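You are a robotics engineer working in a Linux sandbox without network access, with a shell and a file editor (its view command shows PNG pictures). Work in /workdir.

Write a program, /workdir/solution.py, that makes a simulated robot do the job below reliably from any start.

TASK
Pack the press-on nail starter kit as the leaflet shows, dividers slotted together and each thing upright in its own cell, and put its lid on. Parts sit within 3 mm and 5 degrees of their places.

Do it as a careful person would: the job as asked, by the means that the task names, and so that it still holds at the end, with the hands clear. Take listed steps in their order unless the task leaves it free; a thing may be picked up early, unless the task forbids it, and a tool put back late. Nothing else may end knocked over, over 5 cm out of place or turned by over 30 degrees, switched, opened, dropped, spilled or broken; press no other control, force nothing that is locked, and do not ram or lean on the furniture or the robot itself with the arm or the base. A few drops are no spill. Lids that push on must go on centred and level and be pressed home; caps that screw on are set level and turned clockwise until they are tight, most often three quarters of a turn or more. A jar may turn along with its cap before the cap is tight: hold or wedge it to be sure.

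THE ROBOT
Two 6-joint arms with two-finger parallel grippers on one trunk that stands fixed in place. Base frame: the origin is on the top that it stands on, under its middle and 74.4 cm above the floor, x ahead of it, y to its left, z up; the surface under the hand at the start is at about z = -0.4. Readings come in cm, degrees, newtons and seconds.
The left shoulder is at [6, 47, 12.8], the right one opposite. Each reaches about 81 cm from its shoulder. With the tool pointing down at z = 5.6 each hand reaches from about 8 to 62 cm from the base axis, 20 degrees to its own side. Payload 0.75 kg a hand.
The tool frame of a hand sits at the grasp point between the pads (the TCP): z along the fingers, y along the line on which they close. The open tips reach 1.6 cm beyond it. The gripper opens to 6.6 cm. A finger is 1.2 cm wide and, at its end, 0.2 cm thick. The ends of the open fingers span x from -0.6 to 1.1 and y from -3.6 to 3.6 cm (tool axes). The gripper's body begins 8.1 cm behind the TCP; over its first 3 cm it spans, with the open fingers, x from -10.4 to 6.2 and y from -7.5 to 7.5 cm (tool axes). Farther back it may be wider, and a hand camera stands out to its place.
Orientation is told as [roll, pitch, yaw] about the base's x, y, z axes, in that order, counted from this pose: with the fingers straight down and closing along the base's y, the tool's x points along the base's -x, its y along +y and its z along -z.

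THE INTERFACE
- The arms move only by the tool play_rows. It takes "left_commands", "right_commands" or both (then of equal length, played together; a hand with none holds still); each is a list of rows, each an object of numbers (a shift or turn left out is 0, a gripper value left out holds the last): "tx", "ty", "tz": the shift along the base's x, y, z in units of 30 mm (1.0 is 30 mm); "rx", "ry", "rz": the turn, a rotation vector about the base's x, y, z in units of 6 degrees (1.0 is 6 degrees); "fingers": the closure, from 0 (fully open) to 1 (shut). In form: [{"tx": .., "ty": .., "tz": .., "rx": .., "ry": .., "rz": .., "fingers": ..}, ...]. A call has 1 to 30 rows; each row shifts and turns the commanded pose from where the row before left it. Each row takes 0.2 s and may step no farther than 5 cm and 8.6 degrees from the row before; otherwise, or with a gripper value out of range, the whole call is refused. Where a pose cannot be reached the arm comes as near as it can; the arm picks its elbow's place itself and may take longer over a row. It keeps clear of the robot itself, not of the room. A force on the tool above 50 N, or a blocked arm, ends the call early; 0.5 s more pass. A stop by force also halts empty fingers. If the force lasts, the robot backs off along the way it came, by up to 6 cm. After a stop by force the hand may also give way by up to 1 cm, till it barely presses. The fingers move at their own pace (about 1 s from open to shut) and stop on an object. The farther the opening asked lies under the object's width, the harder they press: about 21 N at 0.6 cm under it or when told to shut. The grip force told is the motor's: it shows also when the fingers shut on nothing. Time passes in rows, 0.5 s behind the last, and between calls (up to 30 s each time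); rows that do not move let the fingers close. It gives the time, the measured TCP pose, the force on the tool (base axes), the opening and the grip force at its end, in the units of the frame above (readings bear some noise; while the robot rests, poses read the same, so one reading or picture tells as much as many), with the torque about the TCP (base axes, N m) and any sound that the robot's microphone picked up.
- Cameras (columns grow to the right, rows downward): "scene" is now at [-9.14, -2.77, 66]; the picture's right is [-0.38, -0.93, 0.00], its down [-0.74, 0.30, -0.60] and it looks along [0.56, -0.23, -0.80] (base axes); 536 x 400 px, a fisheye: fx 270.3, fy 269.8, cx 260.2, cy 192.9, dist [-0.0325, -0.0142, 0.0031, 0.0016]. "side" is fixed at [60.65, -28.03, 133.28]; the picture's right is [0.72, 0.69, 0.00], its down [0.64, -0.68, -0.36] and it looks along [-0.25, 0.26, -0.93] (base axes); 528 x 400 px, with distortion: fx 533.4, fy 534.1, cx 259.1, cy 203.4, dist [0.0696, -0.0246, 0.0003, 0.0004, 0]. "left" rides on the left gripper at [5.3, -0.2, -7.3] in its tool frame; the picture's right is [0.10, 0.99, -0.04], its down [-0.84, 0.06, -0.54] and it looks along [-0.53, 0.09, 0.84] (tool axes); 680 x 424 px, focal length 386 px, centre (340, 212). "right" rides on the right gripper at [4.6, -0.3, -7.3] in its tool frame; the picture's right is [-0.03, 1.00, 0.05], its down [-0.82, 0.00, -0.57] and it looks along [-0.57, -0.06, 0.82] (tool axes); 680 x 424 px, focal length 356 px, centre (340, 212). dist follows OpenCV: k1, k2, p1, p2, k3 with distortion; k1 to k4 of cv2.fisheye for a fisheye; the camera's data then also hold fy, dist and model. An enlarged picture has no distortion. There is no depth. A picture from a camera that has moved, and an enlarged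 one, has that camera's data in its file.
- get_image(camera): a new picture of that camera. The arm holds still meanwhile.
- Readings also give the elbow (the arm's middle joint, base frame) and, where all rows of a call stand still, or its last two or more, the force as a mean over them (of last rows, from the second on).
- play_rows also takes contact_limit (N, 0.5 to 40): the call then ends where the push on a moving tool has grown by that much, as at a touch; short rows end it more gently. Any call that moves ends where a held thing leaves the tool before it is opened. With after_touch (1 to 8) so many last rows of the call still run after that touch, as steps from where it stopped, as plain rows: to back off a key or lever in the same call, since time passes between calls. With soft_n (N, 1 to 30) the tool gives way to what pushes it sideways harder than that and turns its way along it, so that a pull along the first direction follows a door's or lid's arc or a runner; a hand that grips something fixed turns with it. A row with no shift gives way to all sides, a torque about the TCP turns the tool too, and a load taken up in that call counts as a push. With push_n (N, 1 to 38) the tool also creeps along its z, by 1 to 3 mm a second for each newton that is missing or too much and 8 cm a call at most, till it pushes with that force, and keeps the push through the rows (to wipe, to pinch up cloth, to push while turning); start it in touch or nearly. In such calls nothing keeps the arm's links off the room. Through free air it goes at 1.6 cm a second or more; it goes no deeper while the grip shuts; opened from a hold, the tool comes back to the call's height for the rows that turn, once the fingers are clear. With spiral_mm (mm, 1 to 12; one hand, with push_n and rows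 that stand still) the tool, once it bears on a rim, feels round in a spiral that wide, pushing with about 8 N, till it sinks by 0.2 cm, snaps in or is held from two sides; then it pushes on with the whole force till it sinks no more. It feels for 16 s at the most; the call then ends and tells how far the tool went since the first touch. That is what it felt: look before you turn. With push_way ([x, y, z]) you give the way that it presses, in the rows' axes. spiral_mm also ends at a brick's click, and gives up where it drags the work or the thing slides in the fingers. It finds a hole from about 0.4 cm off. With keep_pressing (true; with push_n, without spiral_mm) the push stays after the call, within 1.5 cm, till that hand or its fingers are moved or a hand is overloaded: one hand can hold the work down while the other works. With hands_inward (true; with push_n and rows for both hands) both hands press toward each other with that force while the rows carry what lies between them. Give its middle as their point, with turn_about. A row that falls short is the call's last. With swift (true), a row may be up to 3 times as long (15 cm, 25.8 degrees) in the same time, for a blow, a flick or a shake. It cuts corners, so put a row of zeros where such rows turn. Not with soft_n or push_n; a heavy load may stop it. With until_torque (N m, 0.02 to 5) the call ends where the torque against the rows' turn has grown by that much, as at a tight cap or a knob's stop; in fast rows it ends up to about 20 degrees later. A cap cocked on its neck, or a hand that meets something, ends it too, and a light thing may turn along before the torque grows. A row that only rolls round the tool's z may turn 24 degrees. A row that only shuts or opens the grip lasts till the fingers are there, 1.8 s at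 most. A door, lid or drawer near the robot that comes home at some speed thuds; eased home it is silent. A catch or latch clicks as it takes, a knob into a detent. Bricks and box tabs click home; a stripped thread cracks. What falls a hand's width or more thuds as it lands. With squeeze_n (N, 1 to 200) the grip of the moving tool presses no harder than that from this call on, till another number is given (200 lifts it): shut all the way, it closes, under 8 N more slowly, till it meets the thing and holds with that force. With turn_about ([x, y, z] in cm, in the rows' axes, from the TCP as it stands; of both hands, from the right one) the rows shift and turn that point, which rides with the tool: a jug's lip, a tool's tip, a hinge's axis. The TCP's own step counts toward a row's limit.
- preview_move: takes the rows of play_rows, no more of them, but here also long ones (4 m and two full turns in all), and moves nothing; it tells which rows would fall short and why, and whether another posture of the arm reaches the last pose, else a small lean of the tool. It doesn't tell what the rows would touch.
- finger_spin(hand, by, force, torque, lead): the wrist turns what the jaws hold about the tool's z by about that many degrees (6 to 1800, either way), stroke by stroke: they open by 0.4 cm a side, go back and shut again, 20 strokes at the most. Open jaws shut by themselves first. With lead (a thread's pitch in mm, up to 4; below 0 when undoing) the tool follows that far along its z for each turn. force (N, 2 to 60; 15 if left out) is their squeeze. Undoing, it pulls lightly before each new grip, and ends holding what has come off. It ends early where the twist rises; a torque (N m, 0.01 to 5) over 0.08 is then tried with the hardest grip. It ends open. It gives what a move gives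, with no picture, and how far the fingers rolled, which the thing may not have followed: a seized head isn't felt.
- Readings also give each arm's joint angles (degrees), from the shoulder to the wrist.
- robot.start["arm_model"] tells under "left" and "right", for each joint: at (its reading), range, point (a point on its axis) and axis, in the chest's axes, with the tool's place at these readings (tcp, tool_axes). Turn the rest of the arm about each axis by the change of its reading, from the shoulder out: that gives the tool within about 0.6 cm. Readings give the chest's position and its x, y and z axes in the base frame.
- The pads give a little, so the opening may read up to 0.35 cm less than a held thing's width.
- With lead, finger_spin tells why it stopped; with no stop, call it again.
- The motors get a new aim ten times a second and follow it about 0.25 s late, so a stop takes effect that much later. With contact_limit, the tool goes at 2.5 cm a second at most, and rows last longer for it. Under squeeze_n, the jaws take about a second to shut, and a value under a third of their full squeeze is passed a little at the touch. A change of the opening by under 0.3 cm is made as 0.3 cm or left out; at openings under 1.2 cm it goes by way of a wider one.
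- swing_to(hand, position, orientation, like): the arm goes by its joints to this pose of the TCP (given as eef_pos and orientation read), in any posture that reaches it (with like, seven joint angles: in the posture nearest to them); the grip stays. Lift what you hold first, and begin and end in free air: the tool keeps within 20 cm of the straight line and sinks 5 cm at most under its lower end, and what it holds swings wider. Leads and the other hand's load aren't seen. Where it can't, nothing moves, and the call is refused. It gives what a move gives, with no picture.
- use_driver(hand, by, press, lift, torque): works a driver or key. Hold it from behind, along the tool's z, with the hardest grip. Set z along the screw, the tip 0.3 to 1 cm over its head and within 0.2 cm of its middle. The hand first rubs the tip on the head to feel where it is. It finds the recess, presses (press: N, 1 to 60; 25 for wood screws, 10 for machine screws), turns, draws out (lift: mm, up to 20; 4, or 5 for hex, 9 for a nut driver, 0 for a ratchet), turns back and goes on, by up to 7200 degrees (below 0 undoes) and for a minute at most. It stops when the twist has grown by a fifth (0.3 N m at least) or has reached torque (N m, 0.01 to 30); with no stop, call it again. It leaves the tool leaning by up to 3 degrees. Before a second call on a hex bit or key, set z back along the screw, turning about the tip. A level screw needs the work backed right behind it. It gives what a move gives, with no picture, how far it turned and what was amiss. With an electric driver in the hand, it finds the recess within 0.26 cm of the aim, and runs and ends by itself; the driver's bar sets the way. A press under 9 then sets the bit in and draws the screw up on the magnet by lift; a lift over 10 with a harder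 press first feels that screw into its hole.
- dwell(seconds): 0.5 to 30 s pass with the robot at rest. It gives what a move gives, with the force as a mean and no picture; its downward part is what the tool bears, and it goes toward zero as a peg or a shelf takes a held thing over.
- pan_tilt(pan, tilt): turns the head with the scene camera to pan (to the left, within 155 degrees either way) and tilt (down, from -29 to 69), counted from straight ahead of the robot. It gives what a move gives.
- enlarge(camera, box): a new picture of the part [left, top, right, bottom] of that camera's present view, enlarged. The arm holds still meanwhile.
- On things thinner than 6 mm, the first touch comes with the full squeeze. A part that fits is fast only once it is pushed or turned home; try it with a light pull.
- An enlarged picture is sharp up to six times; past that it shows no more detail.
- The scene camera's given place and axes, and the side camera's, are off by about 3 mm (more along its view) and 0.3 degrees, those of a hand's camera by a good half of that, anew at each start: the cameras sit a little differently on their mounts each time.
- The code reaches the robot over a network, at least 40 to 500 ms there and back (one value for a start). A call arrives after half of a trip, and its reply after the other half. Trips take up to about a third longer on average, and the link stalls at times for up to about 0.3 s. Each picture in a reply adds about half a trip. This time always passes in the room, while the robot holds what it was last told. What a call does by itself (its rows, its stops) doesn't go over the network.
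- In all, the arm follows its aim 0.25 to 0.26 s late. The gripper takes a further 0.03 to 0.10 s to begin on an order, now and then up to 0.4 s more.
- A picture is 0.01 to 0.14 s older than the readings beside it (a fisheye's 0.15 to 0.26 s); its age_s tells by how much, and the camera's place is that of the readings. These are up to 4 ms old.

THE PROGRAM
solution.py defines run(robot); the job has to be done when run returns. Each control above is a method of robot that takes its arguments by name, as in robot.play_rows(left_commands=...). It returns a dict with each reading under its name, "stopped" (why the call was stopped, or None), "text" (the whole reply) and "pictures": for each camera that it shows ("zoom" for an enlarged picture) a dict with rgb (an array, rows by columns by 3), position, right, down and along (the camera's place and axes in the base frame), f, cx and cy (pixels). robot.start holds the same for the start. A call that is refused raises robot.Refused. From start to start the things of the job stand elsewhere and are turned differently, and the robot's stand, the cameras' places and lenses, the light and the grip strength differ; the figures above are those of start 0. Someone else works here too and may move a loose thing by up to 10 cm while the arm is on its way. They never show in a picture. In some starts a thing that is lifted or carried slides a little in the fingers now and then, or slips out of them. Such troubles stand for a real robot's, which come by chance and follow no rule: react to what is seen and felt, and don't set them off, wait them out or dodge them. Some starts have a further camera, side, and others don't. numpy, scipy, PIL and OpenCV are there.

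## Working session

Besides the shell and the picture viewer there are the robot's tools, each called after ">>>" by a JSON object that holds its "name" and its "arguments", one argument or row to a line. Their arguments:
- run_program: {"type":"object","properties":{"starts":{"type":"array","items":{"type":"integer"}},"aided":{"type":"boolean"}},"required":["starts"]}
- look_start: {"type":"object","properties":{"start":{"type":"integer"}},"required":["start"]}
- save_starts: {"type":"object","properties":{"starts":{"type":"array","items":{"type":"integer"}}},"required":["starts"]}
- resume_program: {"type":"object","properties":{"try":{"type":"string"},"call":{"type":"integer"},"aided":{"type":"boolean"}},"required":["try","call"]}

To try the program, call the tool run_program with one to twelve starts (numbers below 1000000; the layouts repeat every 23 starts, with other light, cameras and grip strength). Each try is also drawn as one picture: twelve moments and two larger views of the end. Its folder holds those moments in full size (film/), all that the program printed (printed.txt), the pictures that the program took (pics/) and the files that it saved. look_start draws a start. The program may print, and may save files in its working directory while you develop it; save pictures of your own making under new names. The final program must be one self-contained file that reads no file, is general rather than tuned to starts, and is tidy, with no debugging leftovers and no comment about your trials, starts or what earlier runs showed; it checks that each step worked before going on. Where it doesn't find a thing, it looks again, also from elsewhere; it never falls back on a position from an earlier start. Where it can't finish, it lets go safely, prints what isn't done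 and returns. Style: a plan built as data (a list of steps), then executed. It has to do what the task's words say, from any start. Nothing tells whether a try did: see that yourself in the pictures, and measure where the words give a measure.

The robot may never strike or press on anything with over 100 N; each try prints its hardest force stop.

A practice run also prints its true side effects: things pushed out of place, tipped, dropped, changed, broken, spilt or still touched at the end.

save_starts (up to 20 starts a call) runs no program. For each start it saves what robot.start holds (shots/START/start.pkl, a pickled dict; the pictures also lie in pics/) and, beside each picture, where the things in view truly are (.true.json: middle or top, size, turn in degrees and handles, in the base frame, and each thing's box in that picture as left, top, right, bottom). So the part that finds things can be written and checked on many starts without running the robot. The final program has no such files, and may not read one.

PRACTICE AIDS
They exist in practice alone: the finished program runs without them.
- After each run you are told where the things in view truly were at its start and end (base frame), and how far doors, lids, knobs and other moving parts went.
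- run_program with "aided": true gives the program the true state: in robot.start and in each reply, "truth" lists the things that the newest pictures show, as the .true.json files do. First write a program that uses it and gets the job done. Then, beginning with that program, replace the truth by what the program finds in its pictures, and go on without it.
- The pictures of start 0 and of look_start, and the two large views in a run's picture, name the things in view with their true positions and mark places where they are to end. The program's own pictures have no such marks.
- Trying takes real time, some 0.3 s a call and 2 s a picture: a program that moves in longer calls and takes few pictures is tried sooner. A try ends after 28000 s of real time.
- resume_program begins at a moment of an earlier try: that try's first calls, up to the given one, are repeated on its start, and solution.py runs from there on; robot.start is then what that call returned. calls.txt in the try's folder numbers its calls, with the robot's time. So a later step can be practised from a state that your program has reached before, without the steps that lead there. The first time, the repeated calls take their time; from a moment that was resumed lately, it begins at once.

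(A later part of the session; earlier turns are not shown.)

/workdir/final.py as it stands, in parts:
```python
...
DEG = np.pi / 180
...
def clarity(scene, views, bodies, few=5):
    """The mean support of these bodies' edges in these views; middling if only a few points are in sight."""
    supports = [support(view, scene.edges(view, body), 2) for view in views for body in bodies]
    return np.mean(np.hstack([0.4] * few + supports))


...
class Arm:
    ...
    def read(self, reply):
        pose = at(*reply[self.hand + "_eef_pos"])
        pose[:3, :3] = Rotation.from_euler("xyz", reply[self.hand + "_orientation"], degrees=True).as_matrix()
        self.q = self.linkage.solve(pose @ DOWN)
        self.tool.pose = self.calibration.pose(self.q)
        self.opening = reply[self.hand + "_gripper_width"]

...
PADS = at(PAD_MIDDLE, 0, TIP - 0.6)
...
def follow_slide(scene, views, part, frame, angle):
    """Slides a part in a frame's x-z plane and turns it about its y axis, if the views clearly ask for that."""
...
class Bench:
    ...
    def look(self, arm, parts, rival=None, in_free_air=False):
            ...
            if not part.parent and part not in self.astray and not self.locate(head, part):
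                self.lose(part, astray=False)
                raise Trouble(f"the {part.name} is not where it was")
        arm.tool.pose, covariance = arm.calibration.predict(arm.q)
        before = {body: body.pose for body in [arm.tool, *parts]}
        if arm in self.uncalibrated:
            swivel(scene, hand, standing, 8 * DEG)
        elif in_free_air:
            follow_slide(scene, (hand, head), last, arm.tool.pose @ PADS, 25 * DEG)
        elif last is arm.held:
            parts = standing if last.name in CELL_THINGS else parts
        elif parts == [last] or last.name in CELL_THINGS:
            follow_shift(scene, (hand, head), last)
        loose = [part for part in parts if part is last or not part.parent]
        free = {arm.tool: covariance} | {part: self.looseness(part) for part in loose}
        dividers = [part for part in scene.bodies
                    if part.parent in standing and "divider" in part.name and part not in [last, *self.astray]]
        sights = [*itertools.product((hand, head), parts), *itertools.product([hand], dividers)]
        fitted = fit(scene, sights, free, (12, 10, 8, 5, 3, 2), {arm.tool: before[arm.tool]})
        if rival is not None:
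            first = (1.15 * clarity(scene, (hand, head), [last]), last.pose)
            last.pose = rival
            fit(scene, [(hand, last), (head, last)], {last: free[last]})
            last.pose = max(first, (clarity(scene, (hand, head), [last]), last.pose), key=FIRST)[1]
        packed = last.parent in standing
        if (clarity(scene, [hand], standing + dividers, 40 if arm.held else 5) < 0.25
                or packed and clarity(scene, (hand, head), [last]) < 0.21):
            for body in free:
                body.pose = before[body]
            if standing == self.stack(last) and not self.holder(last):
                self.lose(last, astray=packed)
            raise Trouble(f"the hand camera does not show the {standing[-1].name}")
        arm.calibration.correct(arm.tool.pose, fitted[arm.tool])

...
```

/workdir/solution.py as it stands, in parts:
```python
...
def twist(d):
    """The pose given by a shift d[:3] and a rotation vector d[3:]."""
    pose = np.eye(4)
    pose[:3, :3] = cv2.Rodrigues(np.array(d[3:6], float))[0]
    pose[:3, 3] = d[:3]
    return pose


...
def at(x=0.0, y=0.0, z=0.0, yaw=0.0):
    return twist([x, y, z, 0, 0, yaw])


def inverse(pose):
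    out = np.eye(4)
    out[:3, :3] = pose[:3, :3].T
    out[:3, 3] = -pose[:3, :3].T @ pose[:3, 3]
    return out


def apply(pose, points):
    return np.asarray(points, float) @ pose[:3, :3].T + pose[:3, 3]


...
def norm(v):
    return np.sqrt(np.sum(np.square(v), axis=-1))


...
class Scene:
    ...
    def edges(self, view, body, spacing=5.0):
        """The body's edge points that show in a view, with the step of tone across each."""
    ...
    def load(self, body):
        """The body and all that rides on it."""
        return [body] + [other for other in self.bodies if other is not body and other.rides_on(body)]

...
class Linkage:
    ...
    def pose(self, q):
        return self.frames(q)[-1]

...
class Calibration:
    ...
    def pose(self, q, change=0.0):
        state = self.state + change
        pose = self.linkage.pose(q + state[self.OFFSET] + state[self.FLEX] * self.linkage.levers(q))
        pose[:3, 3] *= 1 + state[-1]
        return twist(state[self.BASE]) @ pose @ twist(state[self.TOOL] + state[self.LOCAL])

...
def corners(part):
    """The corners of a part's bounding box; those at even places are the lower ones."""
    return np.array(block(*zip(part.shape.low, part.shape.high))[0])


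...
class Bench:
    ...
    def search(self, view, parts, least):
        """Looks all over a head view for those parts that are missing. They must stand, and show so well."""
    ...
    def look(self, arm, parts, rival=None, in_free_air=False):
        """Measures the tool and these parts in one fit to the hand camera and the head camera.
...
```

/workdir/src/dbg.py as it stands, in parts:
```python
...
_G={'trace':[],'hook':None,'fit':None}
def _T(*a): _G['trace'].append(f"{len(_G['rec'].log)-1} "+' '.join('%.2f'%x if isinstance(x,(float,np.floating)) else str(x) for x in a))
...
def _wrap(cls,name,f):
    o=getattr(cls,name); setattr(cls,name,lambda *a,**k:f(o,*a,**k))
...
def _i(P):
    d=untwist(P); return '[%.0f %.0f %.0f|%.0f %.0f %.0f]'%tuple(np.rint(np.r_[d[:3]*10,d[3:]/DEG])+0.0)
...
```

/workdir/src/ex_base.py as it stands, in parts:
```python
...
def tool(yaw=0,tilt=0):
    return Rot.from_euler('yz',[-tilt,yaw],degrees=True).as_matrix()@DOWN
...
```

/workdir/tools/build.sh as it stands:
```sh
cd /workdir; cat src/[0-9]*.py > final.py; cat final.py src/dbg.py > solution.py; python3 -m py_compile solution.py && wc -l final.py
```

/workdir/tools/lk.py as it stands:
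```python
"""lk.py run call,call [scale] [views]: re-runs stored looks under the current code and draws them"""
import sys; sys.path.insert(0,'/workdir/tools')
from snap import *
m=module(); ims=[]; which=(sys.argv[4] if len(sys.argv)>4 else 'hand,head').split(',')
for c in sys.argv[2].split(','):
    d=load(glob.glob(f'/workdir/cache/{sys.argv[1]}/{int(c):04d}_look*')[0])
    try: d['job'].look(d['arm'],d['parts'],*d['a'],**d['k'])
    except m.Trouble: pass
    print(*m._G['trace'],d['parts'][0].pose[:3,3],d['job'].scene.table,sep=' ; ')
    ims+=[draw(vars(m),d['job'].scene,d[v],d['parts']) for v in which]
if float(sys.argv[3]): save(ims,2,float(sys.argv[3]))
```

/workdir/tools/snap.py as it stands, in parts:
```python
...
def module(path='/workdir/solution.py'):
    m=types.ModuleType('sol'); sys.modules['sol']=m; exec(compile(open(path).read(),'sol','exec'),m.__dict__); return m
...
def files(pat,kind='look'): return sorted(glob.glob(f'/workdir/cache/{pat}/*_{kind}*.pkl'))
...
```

View /workdir/pics/m.png

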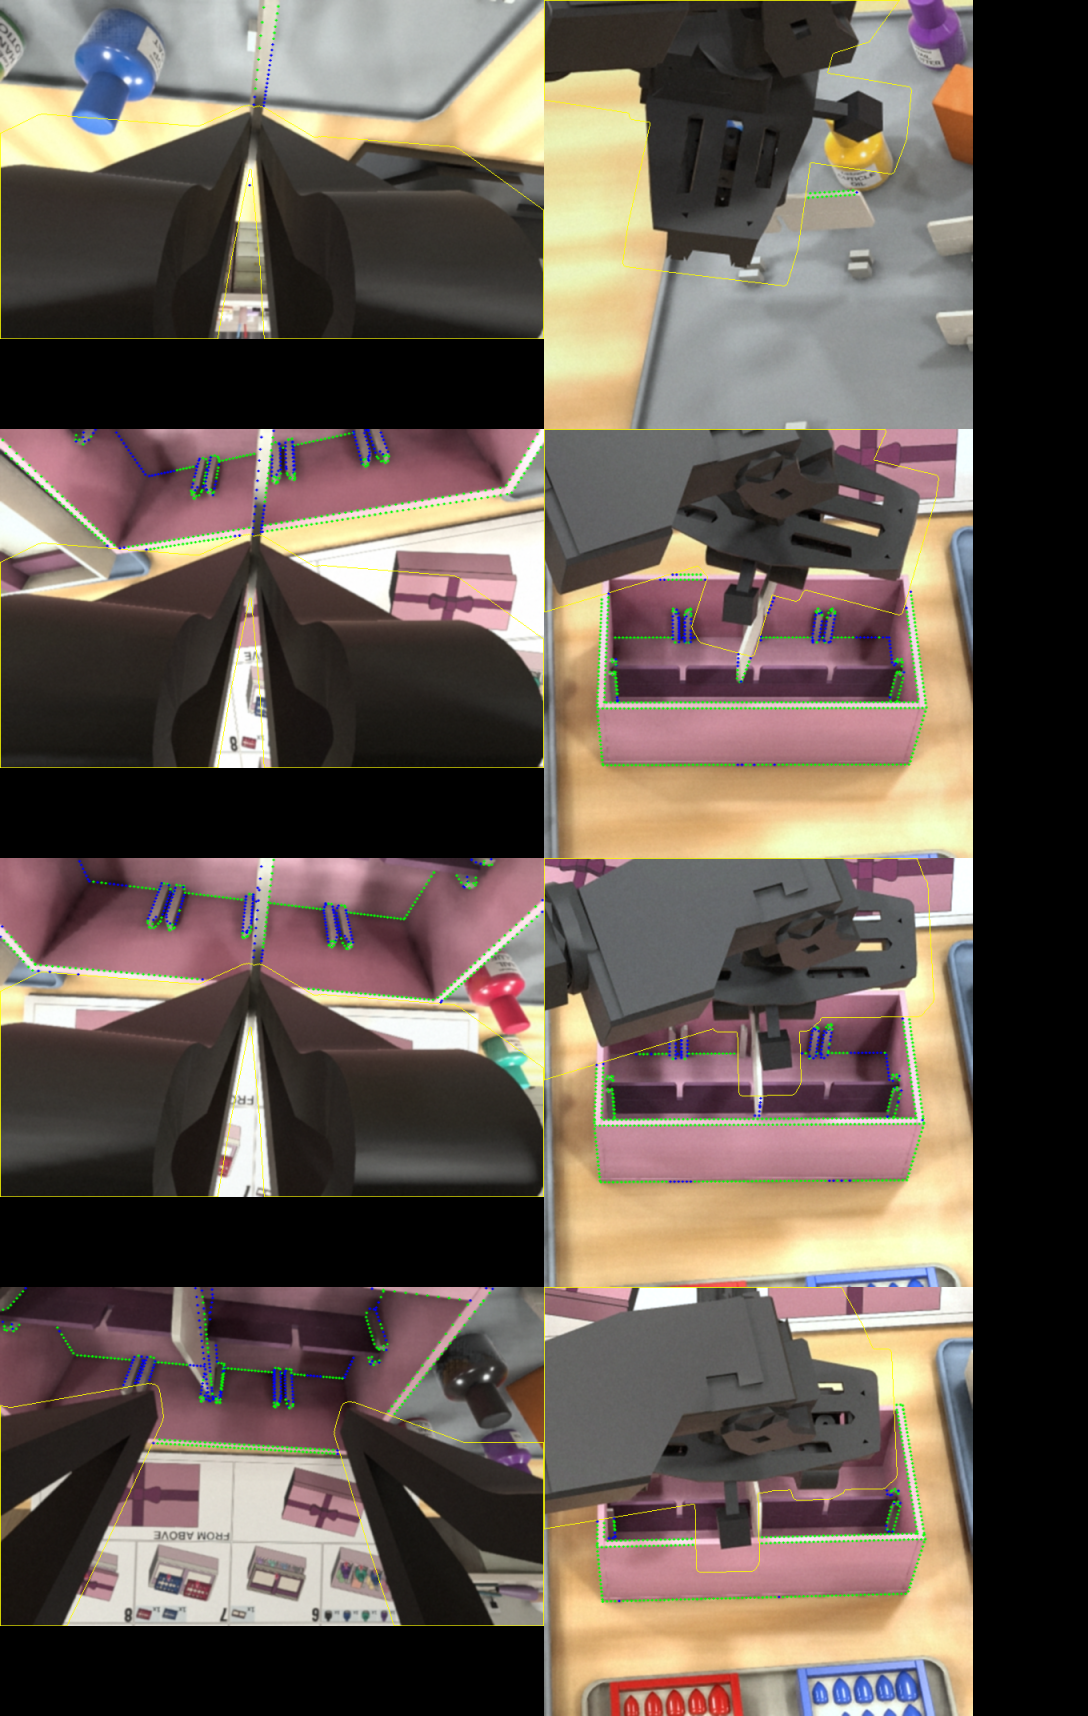

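```bash
cd /workdir && cp solution.py /tmp/sol_024.py && cp final.py final_024.py && cat tools/ed.py && cd tools && PYTHONPATH=. python3 - <<'EOF'
import re
p='/workdir/src/50_job.py'; s=open(p).read()
def sub(a,b):
    global s
    assert s.count(a)==1,(a,s.count(a)); s=s.replace(a,b)
sub("""            follow_slide(scene, (hand, head), last, arm.tool.pose @ PADS, 25 * DEG)
""","""            follow_slide(scene, (hand, head), last, arm.tool.pose @ PADS, 25 * DEG)
            if last.pose is not before[last]:
                rival, last.pose = last.pose, before[last]
""")
sub("""        packed = last.parent in standing
        if (clarity(scene, [hand], standing + dividers, 40 if arm.held else 5) < 0.25
                or packed and clarity(scene, (hand, head), [last]) < 0.21):
""","""        packed, least = last.parent in standing, 0.42 if "divider" in last.name else 0.21
        if (clarity(scene, [hand], standing + dividers, 40 if arm.held else 5) < 0.25
                or packed and clarity(scene, (hand, head), [last]) < least):
""")
open(p,'w').write(s)
EOF
cd /workdir && sh tools/build.sh && python3 tools/lk.py 024_start110 113,116,123,177 0 hand,head; python3 tools/lk.py 020_start22 680,784 0; ls tools; ls cache/*/ | grep -c held
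```

```text
import glob
def sub(old,new,count=1):
    hits=[f for f in sorted(glob.glob('/workdir/src/[0-9]*.py')) if old in open(f).read()]
    assert len(hits)==1,(hits,old[:80])
    s=open(hits[0]).read(); assert count==0 or s.count(old)==count,(s.count(old),old[:80])
    open(hits[0],'w').write(s.replace(old,new))
def redef(head,new):
    """replaces the def/class starting with head (with its indentation) by new"""
    hits=[f for f in sorted(glob.glob('/workdir/src/[0-9]*.py')) if '\n'+head in open(f).read()]
    assert len(hits)==1,(hits,head)
    L=open(hits[0]).read().split('\n'); I=[k for k,l in enumerate(L) if l.startswith(head)]; assert len(I)==1,head; i=I[0]; ind=len(head)-len(head.lstrip()); j=i+1
    while j<len(L) and (not L[j].strip() or len(L[j])-len(L[j].lstrip())>ind): j+=1
    e=j
    while not L[j-1].strip(): j-=1
    if new.strip(): L[i:j]=new.strip('\n').split('\n')
    else: L[i:e]=[]
    open(hits[0],'w').write('\n'.join(L).rstrip('\n')+'\n')
2108 final.py
113  look  sho 31/70  ; [3.27 0.04 2.06] ; -0.5
116   SLIDE 1>0/0 [5 0 -11|0 0 0] ; 116  look  box 58/71 p61 sho 59/29 rel[3 -1 75|0 0 -19] ; [33.44 -4.02 -0.44] ; -0.5
123  look  box[0 -2 0|0 0 0] 55/71 p60 sho 44/- rel[4 1 49|0 0 0] ; [33.28 -4.02 -0.46] ; -0.5
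177 TROUBLE the hand camera does not show the short divider 1 ; 177  look  box 52/81 p74 sho[-44 -317 -5|0 0 -88] 19/- rel[0 0 0|0 0 0] ; [31.75 -4.45 -0.46] ; -0.5
ba.py
bias.py
brief.py
build.sh
calls.py
chk.py
dev.py
dry.py
e1.py
e10.py
e2.py
e3.py
e4.py
e5.py
e6.py
e7.py
e8.py
e9.py
ed.py
end.py
eng.py
ev.py
h1.py
h2.py
h3.py
h4.py
hb.py
held.py
id2.py
id3.py
id4.py
id5.py
ident.py
kin.py
lk.py
load.py
lv.py
mont.py
mos.py
moves.py
ov.py
p1.py
ph.py
pic.py
pshapes.py
reg.py
rel.py
replay.py
rg2.py
rows.py
shade.py
slips.py
snap.py
snaph.py
sv.py
sv10.py
sv11.py
sv2.py
sv3.py
sv4.py
sv5.py
sv6.py
sv7.py
sv8.py
sv9.py
t1.py
t10.py
t11.py
t12.py
t13.py
t14.py
t15.py
t16.py
t2.py
t3.py
t4.py
t5.py
t6.py
t7.py
t8.py
t9.py
truth.py
1249Traceback (most recent call last):
  File "/workdir/tools/lk.py", line 6, in <module>
    d=load(glob.glob(f'/workdir/cache/{sys.argv[1]}/{int(c):04d}_look*')[0])
           ~~~~~~~~~~~~~~~~~~~~~~~~~~~~~~~~~~~~~~~~~~~~~~~~~~~~~~~~~~~~~^^^
IndexError: list index out of range
```

```bash
cd /workdir && cat > tools/sl1.py <<'EOF'
"""sl1.py solution regex step: synthetic slides in stored in-free-air looks; residual after the look (mm)"""
import sys,re; sys.path.insert(0,'/workdir/tools')
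from snap import *
m=module(sys.argv[1]); R={}; n=0
F=[f for pat in sorted(os.listdir('/workdir/cache')) if pat[:3] in('020','021','022','024','019') for f in files(pat) if re.search(sys.argv[2],f) and 'held' in f]
rng=np.random.default_rng(1)
for f in F[::int(sys.argv[3])]:
    d=load(f)
    if not d['k'].get('in_free_air'): continue
    p=d['parts'][-1]; p0=p.pose
    try: d['job'].look(d['arm'],d['parts'],*d['a'],**d['k'])
    except m.Trouble: continue
    ref=p.pose; key=('short' if 'short' in p.name else 'long' if 'long' in p.name else 'case' if 'case' in p.name else p.name if p.name in('lid','upper tier') else 'cell')
    err=lambda P:10*m.norm(m.apply(P,m.corners(p)[::2].mean(0))-m.apply(ref,m.corners(p)[::2].mean(0))) if key=='cell' else 10*m.norm(m.apply(P,m.corners(p))-m.apply(ref,m.corners(p))).max()
    row=[err(p0)]
    for tw in ([0,0,-.5,0,0,0],[0,0,-.2,0,8*m.DEG*rng.choice([-1,1]),0]):
        d=load(f); p=d['parts'][-1]; p.pose=m.PADS@m.twist(tw)@m.inverse(m.PADS)@p.pose
        try: d['job'].look(d['arm'],d['parts'],*d['a'],**d['k']); row.append(err(p.pose))
        except m.Trouble: row.append(99)
    R.setdefault(key,[]).append(row)
for k,v in R.items():
    v=np.array(v); print(k,len(v),'moved>3:',(v[:,0]>3).sum(),'resid>2:',(v[:,1:]>2).sum(0),'median',np.median(v,0))
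EOF
(python3 tools/sl1.py /tmp/sol_024.py . 2 > /tmp/a.txt 2>&1 &) ; time python3 tools/sl1.py solution.py . 2; sleep 20; cat /tmp/a.txt
```

```text
Still running in the background as job /tmp/bash_jobs.1000/a3346095f1ff (pid 14048).
```

```bash
cat /tmp/bash_jobs.1000/a3346095f1ff/stdout /tmp/bash_jobs.1000/a3346095f1ff/stderr; cat /tmp/bash_jobs.1000/a3346095f1ff/rc; echo ---; cat /tmp/a.txt; ps aux | grep sl1 | head
```

```text
---
agent    14081  0.0  0.0   4320  2668 ?        S    08:03   0:00 grep sl1cat: /tmp/bash_jobs.1000/a3346095f1ff/rc: No such file or directory
```

```bash
cat /tmp/bash_jobs.1000/a3346095f1ff/stdout /tmp/bash_jobs.1000/a3346095f1ff/stderr; echo ---; cat /tmp/a.txt
```

```text
long 9 moved>3: 0 resid>2: [4 1] median [0.53 1.87 1.32]
short 31 moved>3: 0 resid>2: [28 27] median [0.82 4.21 6.46]
cell 70 moved>3: 0 resid>2: [16 28] median [0.66 1.28 1.32]
upper tier 72 moved>3: 14 resid>2: [ 6 27] median [0.82 0.06 0.07]
case 20 moved>3: 1 resid>2: [0 0] median [1.44 0.16 0.21]
lid 10 moved>3: 1 resid>2: [0 0] median [0.80 0.16 0.19]
long 9 moved>3: 0 resid>2: [2 0] median [0.53 0.19 0.27]
short 31 moved>3: 0 resid>2: [20 23] median [0.82 4.18 6.46]
cell 70 moved>3: 0 resid>2: [16 27] median [0.66 1.22 1.22]
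upper tier 73 moved>3: 15 resid>2: [ 5 22] median [0.83 0.02 0.02]
case 20 moved>3: 1 resid>2: [0 0] median [1.44 0.04 0.12]
lid 10 moved>3: 1 resid>2: [0 0] median [0.80 0.03 0.04]

real	15m43.294s
user	15m10.071s
sys	0m4.478s
---
long 9 moved>3: 0 resid>2: [2 0] median [0.53 0.19 0.27]
short 31 moved>3: 0 resid>2: [20 23] median [0.82 4.18 6.46]
cell 70 moved>3: 0 resid>2: [16 27] median [0.66 1.22 1.22]
upper tier 73 moved>3: 15 resid>2: [ 5 22] median [0.83 0.02 0.02]
case 20 moved>3: 1 resid>2: [0 0] median [1.44 0.04 0.12]
lid 10 moved>3: 1 resid>2: [0 0] median [0.80 0.03 0.04]
```

```bash
cd /workdir && cat src/drop.py && cat >> src/dbg.py <<'EOF'
def _hv(o,job,parts,margin=1.5):
    v=o(job,parts,margin)
    if margin==3:
        D=[p for p in job.scene.load(parts[0]) if 'divider' in p.name]
        _T('DIV',*['%d(%d)'%(100*clarity(job.scene,[v],[p]),len(job.scene.edges(v,p).local)) for p in D])
    return v
_wrap(Bench,'head_view',_hv)
EOF
cat > src/ex7.py <<'EOF'
# ---- practice only: a wrong in-hand estimate of one short divider; stops after the dividers
_mp=make_plan
def make_plan(*a): return _mp(*a)[:2]
def _inj(o,job,arm,parts,*a,**k):
    r=o(job,arm,parts,*a,**k)
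    rng=_G.setdefault('rng',np.random.default_rng(int(1000*abs(job.parts['leaflet'].pose[0,3]))))
    which=_G.setdefault('which','short divider %d'%rng.integers(1,4))
    if k.get('in_free_air') and len(parts)==2 and parts[-1].name==which and not _G.get('inj'):
        _G['inj']=1; d=at(rng.choice([-1,1])*rng.uniform(.35,.6),0,rng.uniform(-1.1,.6))
        parts[-1].pose=parts[-1].pose@d; _T('TROUBLE INJECT',_i(d))
    return r
_wrap(Bench,'look',_inj)
EOF
sh tools/build.sh && cat src/ex7.py >> solution.py && python3 -m py_compile solution.py && cat tools/replay.py | head -36
```

```text
# ---- practice only: lets things fall on purpose, to exercise the recovery
_D={'rng':None,'plan':{}}
_ODDS={'div':.35,'cell':.2,'big':.4}
def _dpick(o,job,part,route):
    if _D['rng'] is None: _D['rng']=np.random.default_rng(int(abs(sum(job.robot.start['left_eef_pos']))*100))
    R=_D['rng']
    if part.name not in _D['plan']:
        p=_ODDS['div' if 'divider' in part.name else 'cell' if part.name in CELL_THINGS else 'big']
        _D['plan'][part.name]=[int(R.choice([0,1,1,1,1,2])),R.uniform(.15,1)] if R.random()<p else None
    return o(job,part,route)
_wrap(Job,'pick',_dpick)
def _dfollow(o,arm,path,*a,**k):
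    d=arm.held and _D['plan'].get(arm.held.name)
    if d and d[0]==0:
        _D['plan'][arm.held.name]=None; n=min(int(d[1]*len(path)),len(path)-1)
        rows=[dict(r) for r in arm.motors.rows(arm.q,path[:n+3])]; rows[min(n,len(rows)-1)]['fingers']=float(max(0,1-(arm.opening+1.0)/6.6))
        for f in range(0,len(rows),30): arm.play(rows[f:f+30])
        _T('DROP',arm.held.name[:3],n,len(path),arm.held.middle().round(0).tolist())
        arm.follow(arm.line(arm.tool.pose,at(z=4)@arm.tool.pose,1.0)); arm.play([{'fingers':1.0}])
        raise Trouble('dropped')
    if d: d[0]-=1
    return o(arm,path,*a,**k)
_wrap(Arm,'follow',_dfollow)
2108 final.py
"""replay(rundir, stop=None, hook=None) -> namespace of the run's own solution.py, fed with logged replies"""
import sys,pickle,glob,os,cv2,numpy as np
sys.path.insert(0,'/workdir/tools'); from mont import mont
class Stop(BaseException): pass
class Fake:
    class Refused(Exception): pass
    def __init__(s,d,stop):
        s.log=pickle.load(open(d+'/log.pkl','rb')); s.i=0; s.stop=stop; s.d=d
        s.files=sorted([f for f in glob.glob(d+'/pics/*.png') if not os.path.basename(f).startswith('000_')],key=lambda f:int(os.path.basename(f).split('_')[0])); s.start=s.reply(0)
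    def reply(s,i):
        r=dict(s.log[i][2]); r['pictures']={c:{**p,'rgb':cv2.imread(s.files.pop(0) if i else f'{s.d}/pics/000_{c}.png')[:,:,::-1].copy()} for c,p in r.get('pictures',{}).items()}
        return r
    def __getattr__(s,n):
        def f(**kw):
            s.i+=1
            if s.i>=len(s.log) or (s.stop and s.i>s.stop): raise Stop
            if s.log[s.i][0]!=n: print('DIVERGED at',s.i,n,s.log[s.i][0]); raise Stop
            if 'refused' in s.log[s.i][2]: raise s.Refused(s.log[s.i][2]['refused'])
            return s.reply(s.i)
        return f
def replay(d,stop=None,hook=None,src=None,pre=None):
    G={'__name__':'sol'}; exec(compile(open(src or d+'/solution.py').read(),'sol','exec'),G)
    rec=G['_G']['rec']=G['_Rec'](Fake(d,stop))
    if hook: G['_G']['hook']=lambda *a:hook(G,len(rec.log)-1,*a)
    if pre: pre(G)
    try: G['_run'](rec)
    except Stop: pass
    except G['Trouble'] as e: print('trouble',e)
    return G
def draw(G,scene,v,bodies,sc=1,crop=None):
    im=cv2.resize(np.clip(v.rgb[:,:,::-1],0,255).astype('u1'),None,fx=sc,fy=sc)
    cs,_=cv2.findContours(cv2.resize((v.clear<.5).astype('u1'),None,fx=sc,fy=sc),cv2.RETR_LIST,cv2.CHAIN_APPROX_SIMPLE); cv2.drawContours(im,cs,-1,(0,255,255),1)
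    for b in bodies:
        e=scene.edges(v,b); s=G['support'](v,e)
        for p,q in zip(G['placed'](v,e)[1],s): cv2.circle(im,tuple(int(x) for x in np.rint(((p+.5)*sc-.5)*8)),8,(0,255,0) if q>.3 else (255,0,0),-1,cv2.LINE_AA,3)
    return im
```

>>> {"name": "run_program", "arguments": {
  "starts": [110,1,2,3,5,6,7,9],
  "aided": true
}}

```text
start 110: the program ran to its end; ended at 361 s after 248 calls; force stops 0; side effects: none; picture: runs/025_start110/film.png
truly, at the start (base frame, cm): starter kit box middle [34.1, -5.0, 2.3], turned -90.0 degrees; long divider middle [17.9, 17.6, 1.2], turned -85.0 degrees; short divider middle [22.9, 13.5, 1.2], turned 95.0 degrees; upper tier middle [40.1, -30.1, 1.2], turned 93.0 degrees; short divider middle [26.6, 25.8, 1.2], turned -85.0 degrees; short divider middle [28.5, 14.8, 1.2], turned 100.0 degrees; bow lid middle [27.4, -30.7, 1.6], turned 92.0 degrees; mini glue bottle middle [40.9, 11.8, 2.4], turned -85.0 degrees; mini oil bottle middle [33.1, 24.0, 2.4], turned -85.0 degrees; mini buffer block middle [34.6, 17.6, 2.4], turned 161.0 degrees; mini lotion bottle middle [39.3, 30.9, 2.4], turned -85.0 degrees; base coat bottle middle [33.3, 10.4, 2.4], turned -160.0 degrees; top coat bottle middle [32.6, 30.4, 2.4], turned -85.0 degrees; mini remover bottle middle [51.9, 24.0, 1.8], turned -97.0 degrees; glitter vial middle [41.2, 21.0, 2.4], turned -118.0 degrees; nail case middle [18.3, -0.6, 0.5], turned 95.0 degrees
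truly, at the end (base frame, cm): starter kit box middle [35.4, -5.3, 2.3], turned -90.0 degrees; long divider middle [35.5, -5.3, 1.0], turned -90.0 degrees; short divider middle [35.5, -0.7, 1.0], turned 0.0 degrees; upper tier middle [40.1, -30.1, 1.2], turned 93.0 degrees; short divider middle [35.5, -5.4, 1.0], turned -180.0 degrees; short divider middle [35.5, -9.9, 1.0], turned 0.0 degrees; bow lid middle [27.4, -30.7, 1.6], turned 92.0 degrees; mini glue bottle middle [40.9, 11.8, 2.4], turned -85.0 degrees; mini oil bottle middle [33.0, 24.0, 2.4], turned -85.0 degrees; mini buffer block middle [34.5, 17.6, 2.4], turned 161.0 degrees; mini lotion bottle middle [39.3, 30.9, 2.4], turned -85.0 degrees; base coat bottle middle [33.3, 10.4, 2.4], turned -160.0 degrees; top coat bottle middle [32.5, 30.4, 2.4], turned -85.0 degrees; mini remover bottle middle [51.9, 24.0, 1.8], turned -97.0 degrees; glitter vial middle [41.1, 21.0, 2.4], turned -118.0 degrees; nail case middle [18.3, -0.6, 0.5], turned 95.0 degrees
wall 495 cpu 63

start 1: the program ran to its end; ended at 523 s after 338 calls; force stops 0; side effects: none; picture: runs/025_start1/film.png
truly, at the start (base frame, cm): starter kit box middle [31.8, -2.4, 3.0], turned -100.0 degrees; long divider middle [24.6, 22.5, 2.0], turned 84.0 degrees; short divider middle [27.9, 20.9, 2.0], turned -79.0 degrees; upper tier middle [31.3, -29.6, 1.9], turned 75.0 degrees; short divider middle [35.6, 28.4, 2.0], turned -105.0 degrees; short divider middle [31.5, 17.0, 2.0], turned 73.0 degrees; bow lid middle [18.8, -25.2, 2.3], turned 87.0 degrees; mini glue bottle middle [44.2, 11.0, 3.1], turned -105.0 degrees; mini oil bottle middle [61.5, 14.7, 2.5], turned -120.0 degrees; mini buffer block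 middle [46.8, 17.7, 3.1], turned 68.0 degrees; mini lotion bottle middle [48.9, 29.0, 3.1], turned -105.0 degrees; base coat bottle middle [37.6, 14.6, 3.1], turned -117.0 degrees; top coat bottle middle [42.5, 30.7, 3.1], turned -105.0 degrees; mini remover bottle middle [47.3, 23.0, 3.1], turned -105.0 degrees; glitter vial middle [37.8, 19.9, 3.1], turned 155.0 degrees; nail case middle [20.0, 6.3, 1.4], turned 74.0 degrees
truly, at the end (base frame, cm): starter kit box middle [32.9, -1.9, 3.0], turned -101.0 degrees; long divider middle [33.0, -2.0, 1.8], turned 79.0 degrees; short divider middle [33.8, 2.4, 1.8], turned 169.0 degrees; upper tier middle [31.3, -29.6, 1.9], turned 75.0 degrees; short divider middle [33.0, -1.9, 1.8], turned 169.0 degrees; short divider middle [32.0, -6.3, 1.8], turned -12.0 degrees; bow lid middle [18.8, -25.2, 2.3], turned 87.0 degrees; mini glue bottle middle [44.1, 11.1, 3.1], turned -105.0 degrees; mini oil bottle middle [61.5, 14.7, 2.5], turned -120.0 degrees; mini buffer block middle [46.8, 17.7, 3.1], turned 68.0 degrees; mini lotion bottle middle [48.8, 29.1, 3.1], turned -105.0 degrees; base coat bottle middle [37.6, 14.6, 3.1], turned -117.0 degrees; top coat bottle middle [42.5, 30.8, 3.1], turned -105.0 degrees; mini remover bottle middle [47.3, 23.1, 3.1], turned -105.0 degrees; glitter vial middle [37.7, 20.0, 3.1], turned 155.0 degrees; nail case middle [20.0, 6.3, 1.4], turned 74.0 degrees
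wall 718 cpu 89

start 2: the program ran to its end; ended at 365 s after 248 calls; force stops 0; side effects: none; picture: runs/025_start2/film.png
truly, at the start (base frame, cm): starter kit box middle [34.3, -2.4, 2.7], turned -77.0 degrees; long divider middle [16.8, 17.9, 1.7], turned 102.0 degrees; short divider middle [22.1, 14.6, 1.7], turned 102.0 degrees; upper tier middle [30.1, -32.3, 1.7], turned 106.0 degrees; short divider middle [24.1, 26.7, 1.7], turned -78.0 degrees; short divider middle [26.5, 15.5, 1.7], turned 102.0 degrees; bow lid middle [43.1, -26.6, 2.0], turned -86.0 degrees; mini glue bottle middle [39.3, 15.3, 2.8], turned -78.0 degrees; mini oil bottle middle [31.6, 25.3, 2.8], turned -73.0 degrees; mini buffer block middle [33.9, 13.5, 2.8], turned -84.0 degrees; mini lotion bottle middle [35.5, 33.2, 2.8], turned -78.0 degrees; base coat bottle middle [37.0, 19.7, 2.8], turned 137.0 degrees; top coat bottle middle [29.1, 31.8, 2.8], turned -78.0 degrees; mini remover bottle middle [30.2, 20.1, 2.8], turned -7.0 degrees; glitter vial middle [48.7, 28.0, 2.2], turned 113.0 degrees; nail case middle [19.6, -1.7, 1.1], turned 101.0 degrees
truly, at the end (base frame, cm): starter kit box middle [33.9, -2.2, 2.7], turned -78.0 degrees; long divider middle [33.9, -2.2, 1.5], turned 102.0 degrees; short divider middle [34.9, -6.5, 1.5], turned -168.0 degrees; upper tier middle [30.1, -32.3, 1.7], turned 106.0 degrees; short divider middle [33.1, 2.1, 1.5], turned -168.0 degrees; short divider middle [33.9, -2.2, 1.5], turned -168.0 degrees; bow lid middle [43.1, -26.6, 2.0], turned -86.0 degrees; mini glue bottle middle [39.3, 15.3, 2.8], turned -78.0 degrees; mini oil bottle middle [31.6, 25.3, 2.8], turned -73.0 degrees; mini buffer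 block middle [33.9, 13.5, 2.8], turned -84.0 degrees; mini lotion bottle middle [35.5, 33.2, 2.8], turned -78.0 degrees; base coat bottle middle [37.1, 19.7, 2.8], turned 137.0 degrees; top coat bottle middle [29.1, 31.8, 2.8], turned -78.0 degrees; mini remover bottle middle [30.2, 20.1, 2.8], turned -7.0 degrees; glitter vial middle [48.7, 28.0, 2.2], turned 113.0 degrees; nail case middle [19.6, -1.7, 1.1], turned 101.0 degrees
wall 507 cpu 57

start 3: the program ran to its end; ended at 306 s after 240 calls; force stops 0; side effects: none; picture: runs/025_start3/film.png
truly, at the start (base frame, cm): starter kit box middle [30.6, -0.8, 2.7], turned -94.0 degrees; long divider middle [21.1, 21.7, 1.7], turned -94.0 degrees; short divider middle [25.2, 17.3, 1.7], turned -94.0 degrees; upper tier middle [36.6, -29.0, 1.7], turned 93.0 degrees; short divider middle [30.3, 28.1, 1.7], turned -94.0 degrees; short divider middle [30.3, 18.8, 1.7], turned 72.0 degrees; bow lid middle [23.9, -30.8, 2.0], turned 87.0 degrees; mini glue bottle middle [41.6, 13.4, 2.8], turned -94.0 degrees; mini oil bottle middle [37.9, 19.6, 2.8], turned 179.0 degrees; mini buffer block middle [34.2, 24.1, 2.8], turned 98.0 degrees; mini lotion bottle middle [42.7, 31.2, 2.8], turned -94.0 degrees; base coat bottle middle [51.1, 23.2, 2.2], turned 44.0 degrees; top coat bottle middle [36.4, 31.6, 2.8], turned -94.0 degrees; mini remover bottle middle [42.3, 25.3, 2.8], turned -94.0 degrees; glitter vial middle [36.5, 13.5, 2.8], turned -51.0 degrees; nail case middle [18.1, 3.0, 1.1], turned -87.0 degrees
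truly, at the end (base frame, cm): starter kit box middle [31.9, -0.1, 2.7], turned -92.0 degrees; long divider middle [31.9, -0.1, 1.5], turned -92.0 degrees; short divider middle [32.0, 4.2, 1.5], turned 178.0 degrees; upper tier middle [36.6, -29.0, 1.7], turned 93.0 degrees; short divider middle [31.9, -4.4, 1.5], turned 178.0 degrees; short divider middle [31.9, -0.1, 1.5], turned -2.0 degrees; bow lid middle [23.9, -30.8, 2.0], turned 87.0 degrees; mini glue bottle middle [41.5, 13.4, 2.8], turned -94.0 degrees; mini oil bottle middle [37.8, 19.6, 2.8], turned 179.0 degrees; mini buffer block middle [34.1, 24.2, 2.8], turned 98.0 degrees; mini lotion bottle middle [42.6, 31.2, 2.8], turned -94.0 degrees; base coat bottle middle [51.1, 23.2, 2.2], turned 44.0 degrees; top coat bottle middle [36.3, 31.6, 2.8], turned -94.0 degrees; mini remover bottle middle [42.3, 25.3, 2.8], turned -94.0 degrees; glitter vial middle [36.4, 13.5, 2.8], turned -51.0 degrees; nail case middle [18.1, 3.0, 1.1], turned -87.0 degrees
wall 438 cpu 58

start 5: the program ran to its end; ended at 719 s after 629 calls; force stops 0; side effects: none; picture: runs/025_start5/film.png
truly, at the start (base frame, cm): starter kit box middle [28.4, -2.6, 2.5], turned -96.0 degrees; long divider middle [13.5, 17.8, 1.4], turned 92.0 degrees; short divider middle [18.8, 16.4, 1.4], turned 136.0 degrees; upper tier middle [38.2, -27.1, 1.3], turned 96.0 degrees; short divider middle [22.4, 27.4, 1.4], turned -85.0 degrees; short divider middle [23.5, 15.6, 1.4], turned 95.0 degrees; bow lid middle [25.1, -28.3, 1.7], turned -75.0 degrees; mini glue bottle middle [36.7, 13.7, 2.5], turned -85.0 degrees; mini oil bottle middle [28.9, 25.7, 2.5], turned -85.0 degrees; mini buffer block middle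 [36.1, 21.5, 2.5], turned 166.0 degrees; mini lotion bottle middle [44.1, 22.3, 1.9], turned -118.0 degrees; base coat bottle middle [28.9, 13.2, 2.5], turned -31.0 degrees; top coat bottle middle [28.3, 32.0, 2.5], turned -85.0 degrees; mini remover bottle middle [35.6, 26.3, 2.5], turned -85.0 degrees; glitter vial middle [27.5, 17.6, 2.5], turned -161.0 degrees; nail case middle [15.5, -9.0, 0.7], turned 102.0 degrees
truly, at the end (base frame, cm): starter kit box middle [25.6, -4.9, 2.5], turned -100.0 degrees; long divider middle [25.6, -4.9, 1.2], turned 81.0 degrees; short divider middle [24.9, -9.4, 1.2], turned 171.0 degrees; upper tier middle [38.2, -27.1, 1.3], turned 96.0 degrees; short divider middle [25.6, -4.9, 1.2], turned 171.0 degrees; short divider middle [26.3, -0.4, 1.2], turned -10.0 degrees; bow lid middle [25.1, -28.3, 1.7], turned -75.0 degrees; mini glue bottle middle [36.7, 13.7, 2.5], turned -85.0 degrees; mini oil bottle middle [28.9, 25.7, 2.5], turned -85.0 degrees; mini buffer block middle [36.1, 21.5, 2.5], turned 166.0 degrees; mini lotion bottle middle [44.1, 22.3, 1.9], turned -118.0 degrees; base coat bottle middle [28.9, 13.2, 2.5], turned -31.0 degrees; top coat bottle middle [28.3, 32.0, 2.5], turned -85.0 degrees; mini remover bottle middle [35.6, 26.3, 2.5], turned -85.0 degrees; glitter vial middle [33.8, 18.2, 2.5], turned -161.0 degrees; nail case middle [14.7, -9.0, 0.7], turned 99.0 degrees
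wall 1077 cpu 86

start 6: the program ran to its end; ended at 348 s after 247 calls; force stops 0; side effects: none; picture: runs/025_start6/film.png
truly, at the start (base frame, cm): starter kit box middle [32.6, -4.4, 2.2], turned -92.0 degrees; long divider middle [18.3, 21.2, 1.2], turned 90.0 degrees; short divider middle [22.8, 16.9, 1.2], turned 90.0 degrees; upper tier middle [35.3, -28.2, 1.2], turned 89.0 degrees; short divider middle [27.3, 28.3, 1.2], turned -90.0 degrees; short divider middle [27.2, 16.9, 1.2], turned 90.0 degrees; bow lid middle [22.8, -28.4, 1.6], turned 97.0 degrees; mini glue bottle middle [39.7, 13.9, 2.3], turned -90.0 degrees; mini oil bottle middle [34.0, 25.4, 2.3], turned -101.0 degrees; mini buffer block middle [32.1, 14.8, 2.3], turned 84.0 degrees; mini lotion bottle middle [39.8, 32.2, 2.3], turned -90.0 degrees; base coat bottle middle [33.5, 19.0, 2.3], turned 32.0 degrees; top coat bottle middle [33.3, 32.2, 2.3], turned -90.0 degrees; mini remover bottle middle [47.8, 24.6, 1.7], turned -155.0 degrees; glitter vial middle [40.0, 19.0, 2.3], turned 179.0 degrees; nail case middle [16.6, 3.4, 0.6], turned 85.0 degrees
truly, at the end (base frame, cm): starter kit box middle [33.9, -4.6, 2.2], turned -92.0 degrees; long divider middle [33.9, -4.6, 1.0], turned 88.0 degrees; short divider middle [34.1, -0.2, 1.0], turned -2.0 degrees; upper tier middle [35.3, -28.2, 1.2], turned 89.0 degrees; short divider middle [33.8, -8.9, 1.0], turned 178.0 degrees; short divider middle [33.9, -4.6, 1.0], turned -2.0 degrees; bow lid middle [22.8, -28.4, 1.6], turned 97.0 degrees; mini glue bottle middle [39.7, 13.9, 2.3], turned -90.0 degrees; mini oil bottle middle [34.0, 25.4, 2.3], turned -101.0 degrees; mini buffer block middle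 [32.1, 14.8, 2.3], turned 84.0 degrees; mini lotion bottle middle [39.7, 32.2, 2.3], turned -90.0 degrees; base coat bottle middle [33.5, 19.0, 2.3], turned 32.0 degrees; top coat bottle middle [33.3, 32.2, 2.3], turned -90.0 degrees; mini remover bottle middle [47.8, 24.6, 1.7], turned -155.0 degrees; glitter vial middle [40.0, 19.0, 2.3], turned 179.0 degrees; nail case middle [16.6, 3.4, 0.6], turned 85.0 degrees
wall 494 cpu 62

start 7: the program ran to its end; ended at 811 s after 701 calls; force stops 0; side effects: none; picture: runs/025_start7/film.png
truly, at the start (base frame, cm): starter kit box middle [34.1, 4.7, 2.4], turned -93.0 degrees; long divider middle [22.9, 27.4, 1.4], turned 87.0 degrees; short divider middle [27.6, 22.7, 1.4], turned 95.0 degrees; upper tier middle [41.4, -20.9, 1.3], turned 84.0 degrees; short divider middle [31.0, 33.8, 1.4], turned -91.0 degrees; short divider middle [32.2, 22.4, 1.4], turned 84.0 degrees; bow lid middle [26.4, -21.4, 1.7], turned 88.0 degrees; mini glue bottle middle [40.8, 19.8, 2.5], turned -90.0 degrees; mini oil bottle middle [36.9, 31.5, 2.5], turned -91.0 degrees; mini buffer block middle [36.6, 19.4, 2.5], turned 89.0 degrees; mini lotion bottle middle [43.5, 37.4, 2.5], turned -91.0 degrees; base coat bottle middle [43.2, 30.6, 2.5], turned -67.0 degrees; top coat bottle middle [37.1, 37.5, 2.5], turned -91.0 degrees; mini remover bottle middle [38.2, 23.9, 2.5], turned -56.0 degrees; glitter vial middle [53.1, 27.6, 1.9], turned 72.0 degrees; nail case middle [21.4, 10.7, 0.8], turned 92.0 degrees
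truly, at the end (base frame, cm): starter kit box middle [31.0, 5.0, 2.4], turned -107.0 degrees; long divider middle [31.0, 5.0, 1.2], turned 73.0 degrees; short divider middle [32.3, 9.1, 1.2], turned -17.0 degrees; upper tier middle [41.4, -20.9, 1.3], turned 84.0 degrees; short divider middle [31.1, 5.0, 1.2], turned 163.0 degrees; short divider middle [29.8, 0.8, 1.2], turned -17.0 degrees; bow lid middle [26.4, -21.4, 1.7], turned 88.0 degrees; mini glue bottle middle [40.9, 19.8, 2.5], turned -91.0 degrees; mini oil bottle middle [36.9, 31.5, 2.5], turned -91.0 degrees; mini buffer block middle [36.6, 19.4, 2.5], turned 89.0 degrees; mini lotion bottle middle [43.5, 37.4, 2.5], turned -91.0 degrees; base coat bottle middle [43.2, 30.5, 2.5], turned -67.0 degrees; top coat bottle middle [37.1, 37.5, 2.5], turned -91.0 degrees; mini remover bottle middle [38.2, 23.9, 2.5], turned -56.0 degrees; glitter vial middle [53.1, 27.6, 1.9], turned 72.0 degrees; nail case middle [21.3, 10.7, 0.8], turned 91.0 degrees
wall 1115 cpu 79

start 9: the program ran to its end; ended at 400 s after 313 calls; force stops 0; side effects: none; picture: runs/025_start9/film.png
truly, at the start (base frame, cm): starter kit box middle [29.6, -2.6, 2.4], turned -106.0 degrees; long divider middle [21.3, 25.4, 1.4], turned 77.0 degrees; short divider middle [24.7, 20.3, 1.4], turned 77.0 degrees; upper tier middle [26.3, -27.3, 1.4], turned -95.0 degrees; short divider middle [31.5, 30.4, 1.4], turned -103.0 degrees; short divider middle [29.0, 19.3, 1.4], turned 77.0 degrees; bow lid middle [13.7, -24.9, 1.7], turned 84.0 degrees; mini glue bottle middle [40.4, 13.8, 2.5], turned -103.0 degrees; mini oil bottle middle [35.3, 26.4, 2.5], turned -94.0 degrees; mini buffer block middle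 [34.3, 14.1, 2.5], turned 95.0 degrees; mini lotion bottle middle [44.4, 31.4, 2.5], turned -103.0 degrees; base coat bottle middle [37.5, 20.2, 2.5], turned 107.0 degrees; top coat bottle middle [38.1, 32.8, 2.5], turned -103.0 degrees; mini remover bottle middle [43.1, 25.5, 2.5], turned -103.0 degrees; glitter vial middle [49.8, 21.2, 1.9], turned -106.0 degrees; nail case middle [13.7, 6.5, 0.8], turned -102.0 degrees
truly, at the end (base frame, cm): starter kit box middle [28.4, -2.6, 2.4], turned -107.0 degrees; long divider middle [28.4, -2.6, 1.2], turned 73.0 degrees; short divider middle [29.7, 1.5, 1.2], turned -17.0 degrees; upper tier middle [26.3, -27.3, 1.4], turned -95.0 degrees; short divider middle [28.3, -2.6, 1.2], turned 164.0 degrees; short divider middle [27.1, -6.8, 1.2], turned -16.0 degrees; bow lid middle [13.7, -24.9, 1.7], turned 84.0 degrees; mini glue bottle middle [40.4, 13.8, 2.5], turned -103.0 degrees; mini oil bottle middle [35.3, 26.4, 2.5], turned -94.0 degrees; mini buffer block middle [34.2, 14.1, 2.5], turned 95.0 degrees; mini lotion bottle middle [44.4, 31.4, 2.5], turned -103.0 degrees; base coat bottle middle [37.5, 20.2, 2.5], turned 107.0 degrees; top coat bottle middle [38.1, 32.8, 2.5], turned -103.0 degrees; mini remover bottle middle [43.0, 25.5, 2.5], turned -103.0 degrees; glitter vial middle [49.8, 21.2, 1.9], turned -106.0 degrees; nail case middle [13.7, 6.5, 0.8], turned -102.0 degrees
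wall 556 cpu 56
```

```bash
cd /workdir && for d in runs/025_*; do echo "== $d"; grep -E "TROUBLE|DIV|HUNT|SLIDE|CRASH" $d/trace.txt | cut -c1-130; done
```

```text
== runs/025_start1
53 DIV
99 DIV 83(221)
112 TROUBLE INJECT [-5 0 -5|0 0 0]
131 TROUBLE the box is not where it was
142 DIV 82(224)
145   SLIDE 1>0/0 [10 0 -5|0 -14 0]
185 TROUBLE the short divider 1 does not go in
196 DIV 84(218)
210 TROUBLE the short divider 1 is not where it was
222 DIV 85(217)
338 DIV 71(195) 83(44) 76(59) 84(43)
== runs/025_start110
53 DIV
100 DIV 72(228)
115 TROUBLE INJECT [-5 0 2|0 0 0]
248 DIV 60(204) 86(43) 77(55) 87(41)
== runs/025_start2
53 DIV
100 DIV 83(212)
113 TROUBLE INJECT [4 0 2|0 0 0]
248 DIV 65(187) 73(59) 70(64) 85(43)
== runs/025_start3
53 DIV
101 DIV 75(223)
114 TROUBLE INJECT [-5 0 4|0 0 0]
129 TROUBLE the short divider 1 does not go in
140 DIV 76(223)
240 DIV 62(202) 88(45) 88(43) 88(44)
== runs/025_start5
35 TROUBLE the glitter is not where it was
70 DIV
120 DIV 76(222)
134 TROUBLE INJECT [4 0 -10|0 0 0]
178 TROUBLE the short divider 1 does not go in
189 DIV 71(220)
239 TROUBLE the short divider 1 does not go in
250 DIV 72(212)
307 TROUBLE the short divider 1 does not go in
318 DIV 77(216)
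387 TROUBLE the short divider 1 does not go in
398 DIV 82(213)
464 TROUBLE the short divider 1 does not go in
584 DIV 62(204) 87(47) 84(48)
629 DIV 58(200) 86(47) 87(47) 86(47)
== runs/025_start6
53 DIV
101 DIV 80(228)
115 TROUBLE INJECT [-5 0 6|0 0 0]
247 DIV 62(195) 86(43) 83(48) 85(43)
== runs/025_start7
53 DIV
102 DIV 78(220)
116 TROUBLE INJECT [4 0 5|0 0 0]
129 TROUBLE the short divider 1 does not go in
140 DIV 80(216)
189 TROUBLE the short divider 1 does not go in
200 DIV 77(216)
287 TROUBLE the short divider 1 does not go in
298 DIV 79(212)
385 TROUBLE the short divider 1 does not go in
396 DIV 77(214)
462 TROUBLE the short divider 1 does not go in
537 TROUBLE the short divider 2 does not go in
548 DIV 77(196)
653 DIV 70(181) 68(66) 70(60)
701 DIV 66(175) 66(65) 68(66) 69(60)
== runs/025_start9
53 DIV
97 DIV 81(209)
110 TROUBLE INJECT [4 0 -10|0 0 0]
201 TROUBLE the short divider 1 does not go in
212 DIV 81(210)
215   SLIDE 1>0/0 [-5 0 5|0 4 0]
313 DIV 61(187) 68(59) 83(45) 63(70)
```

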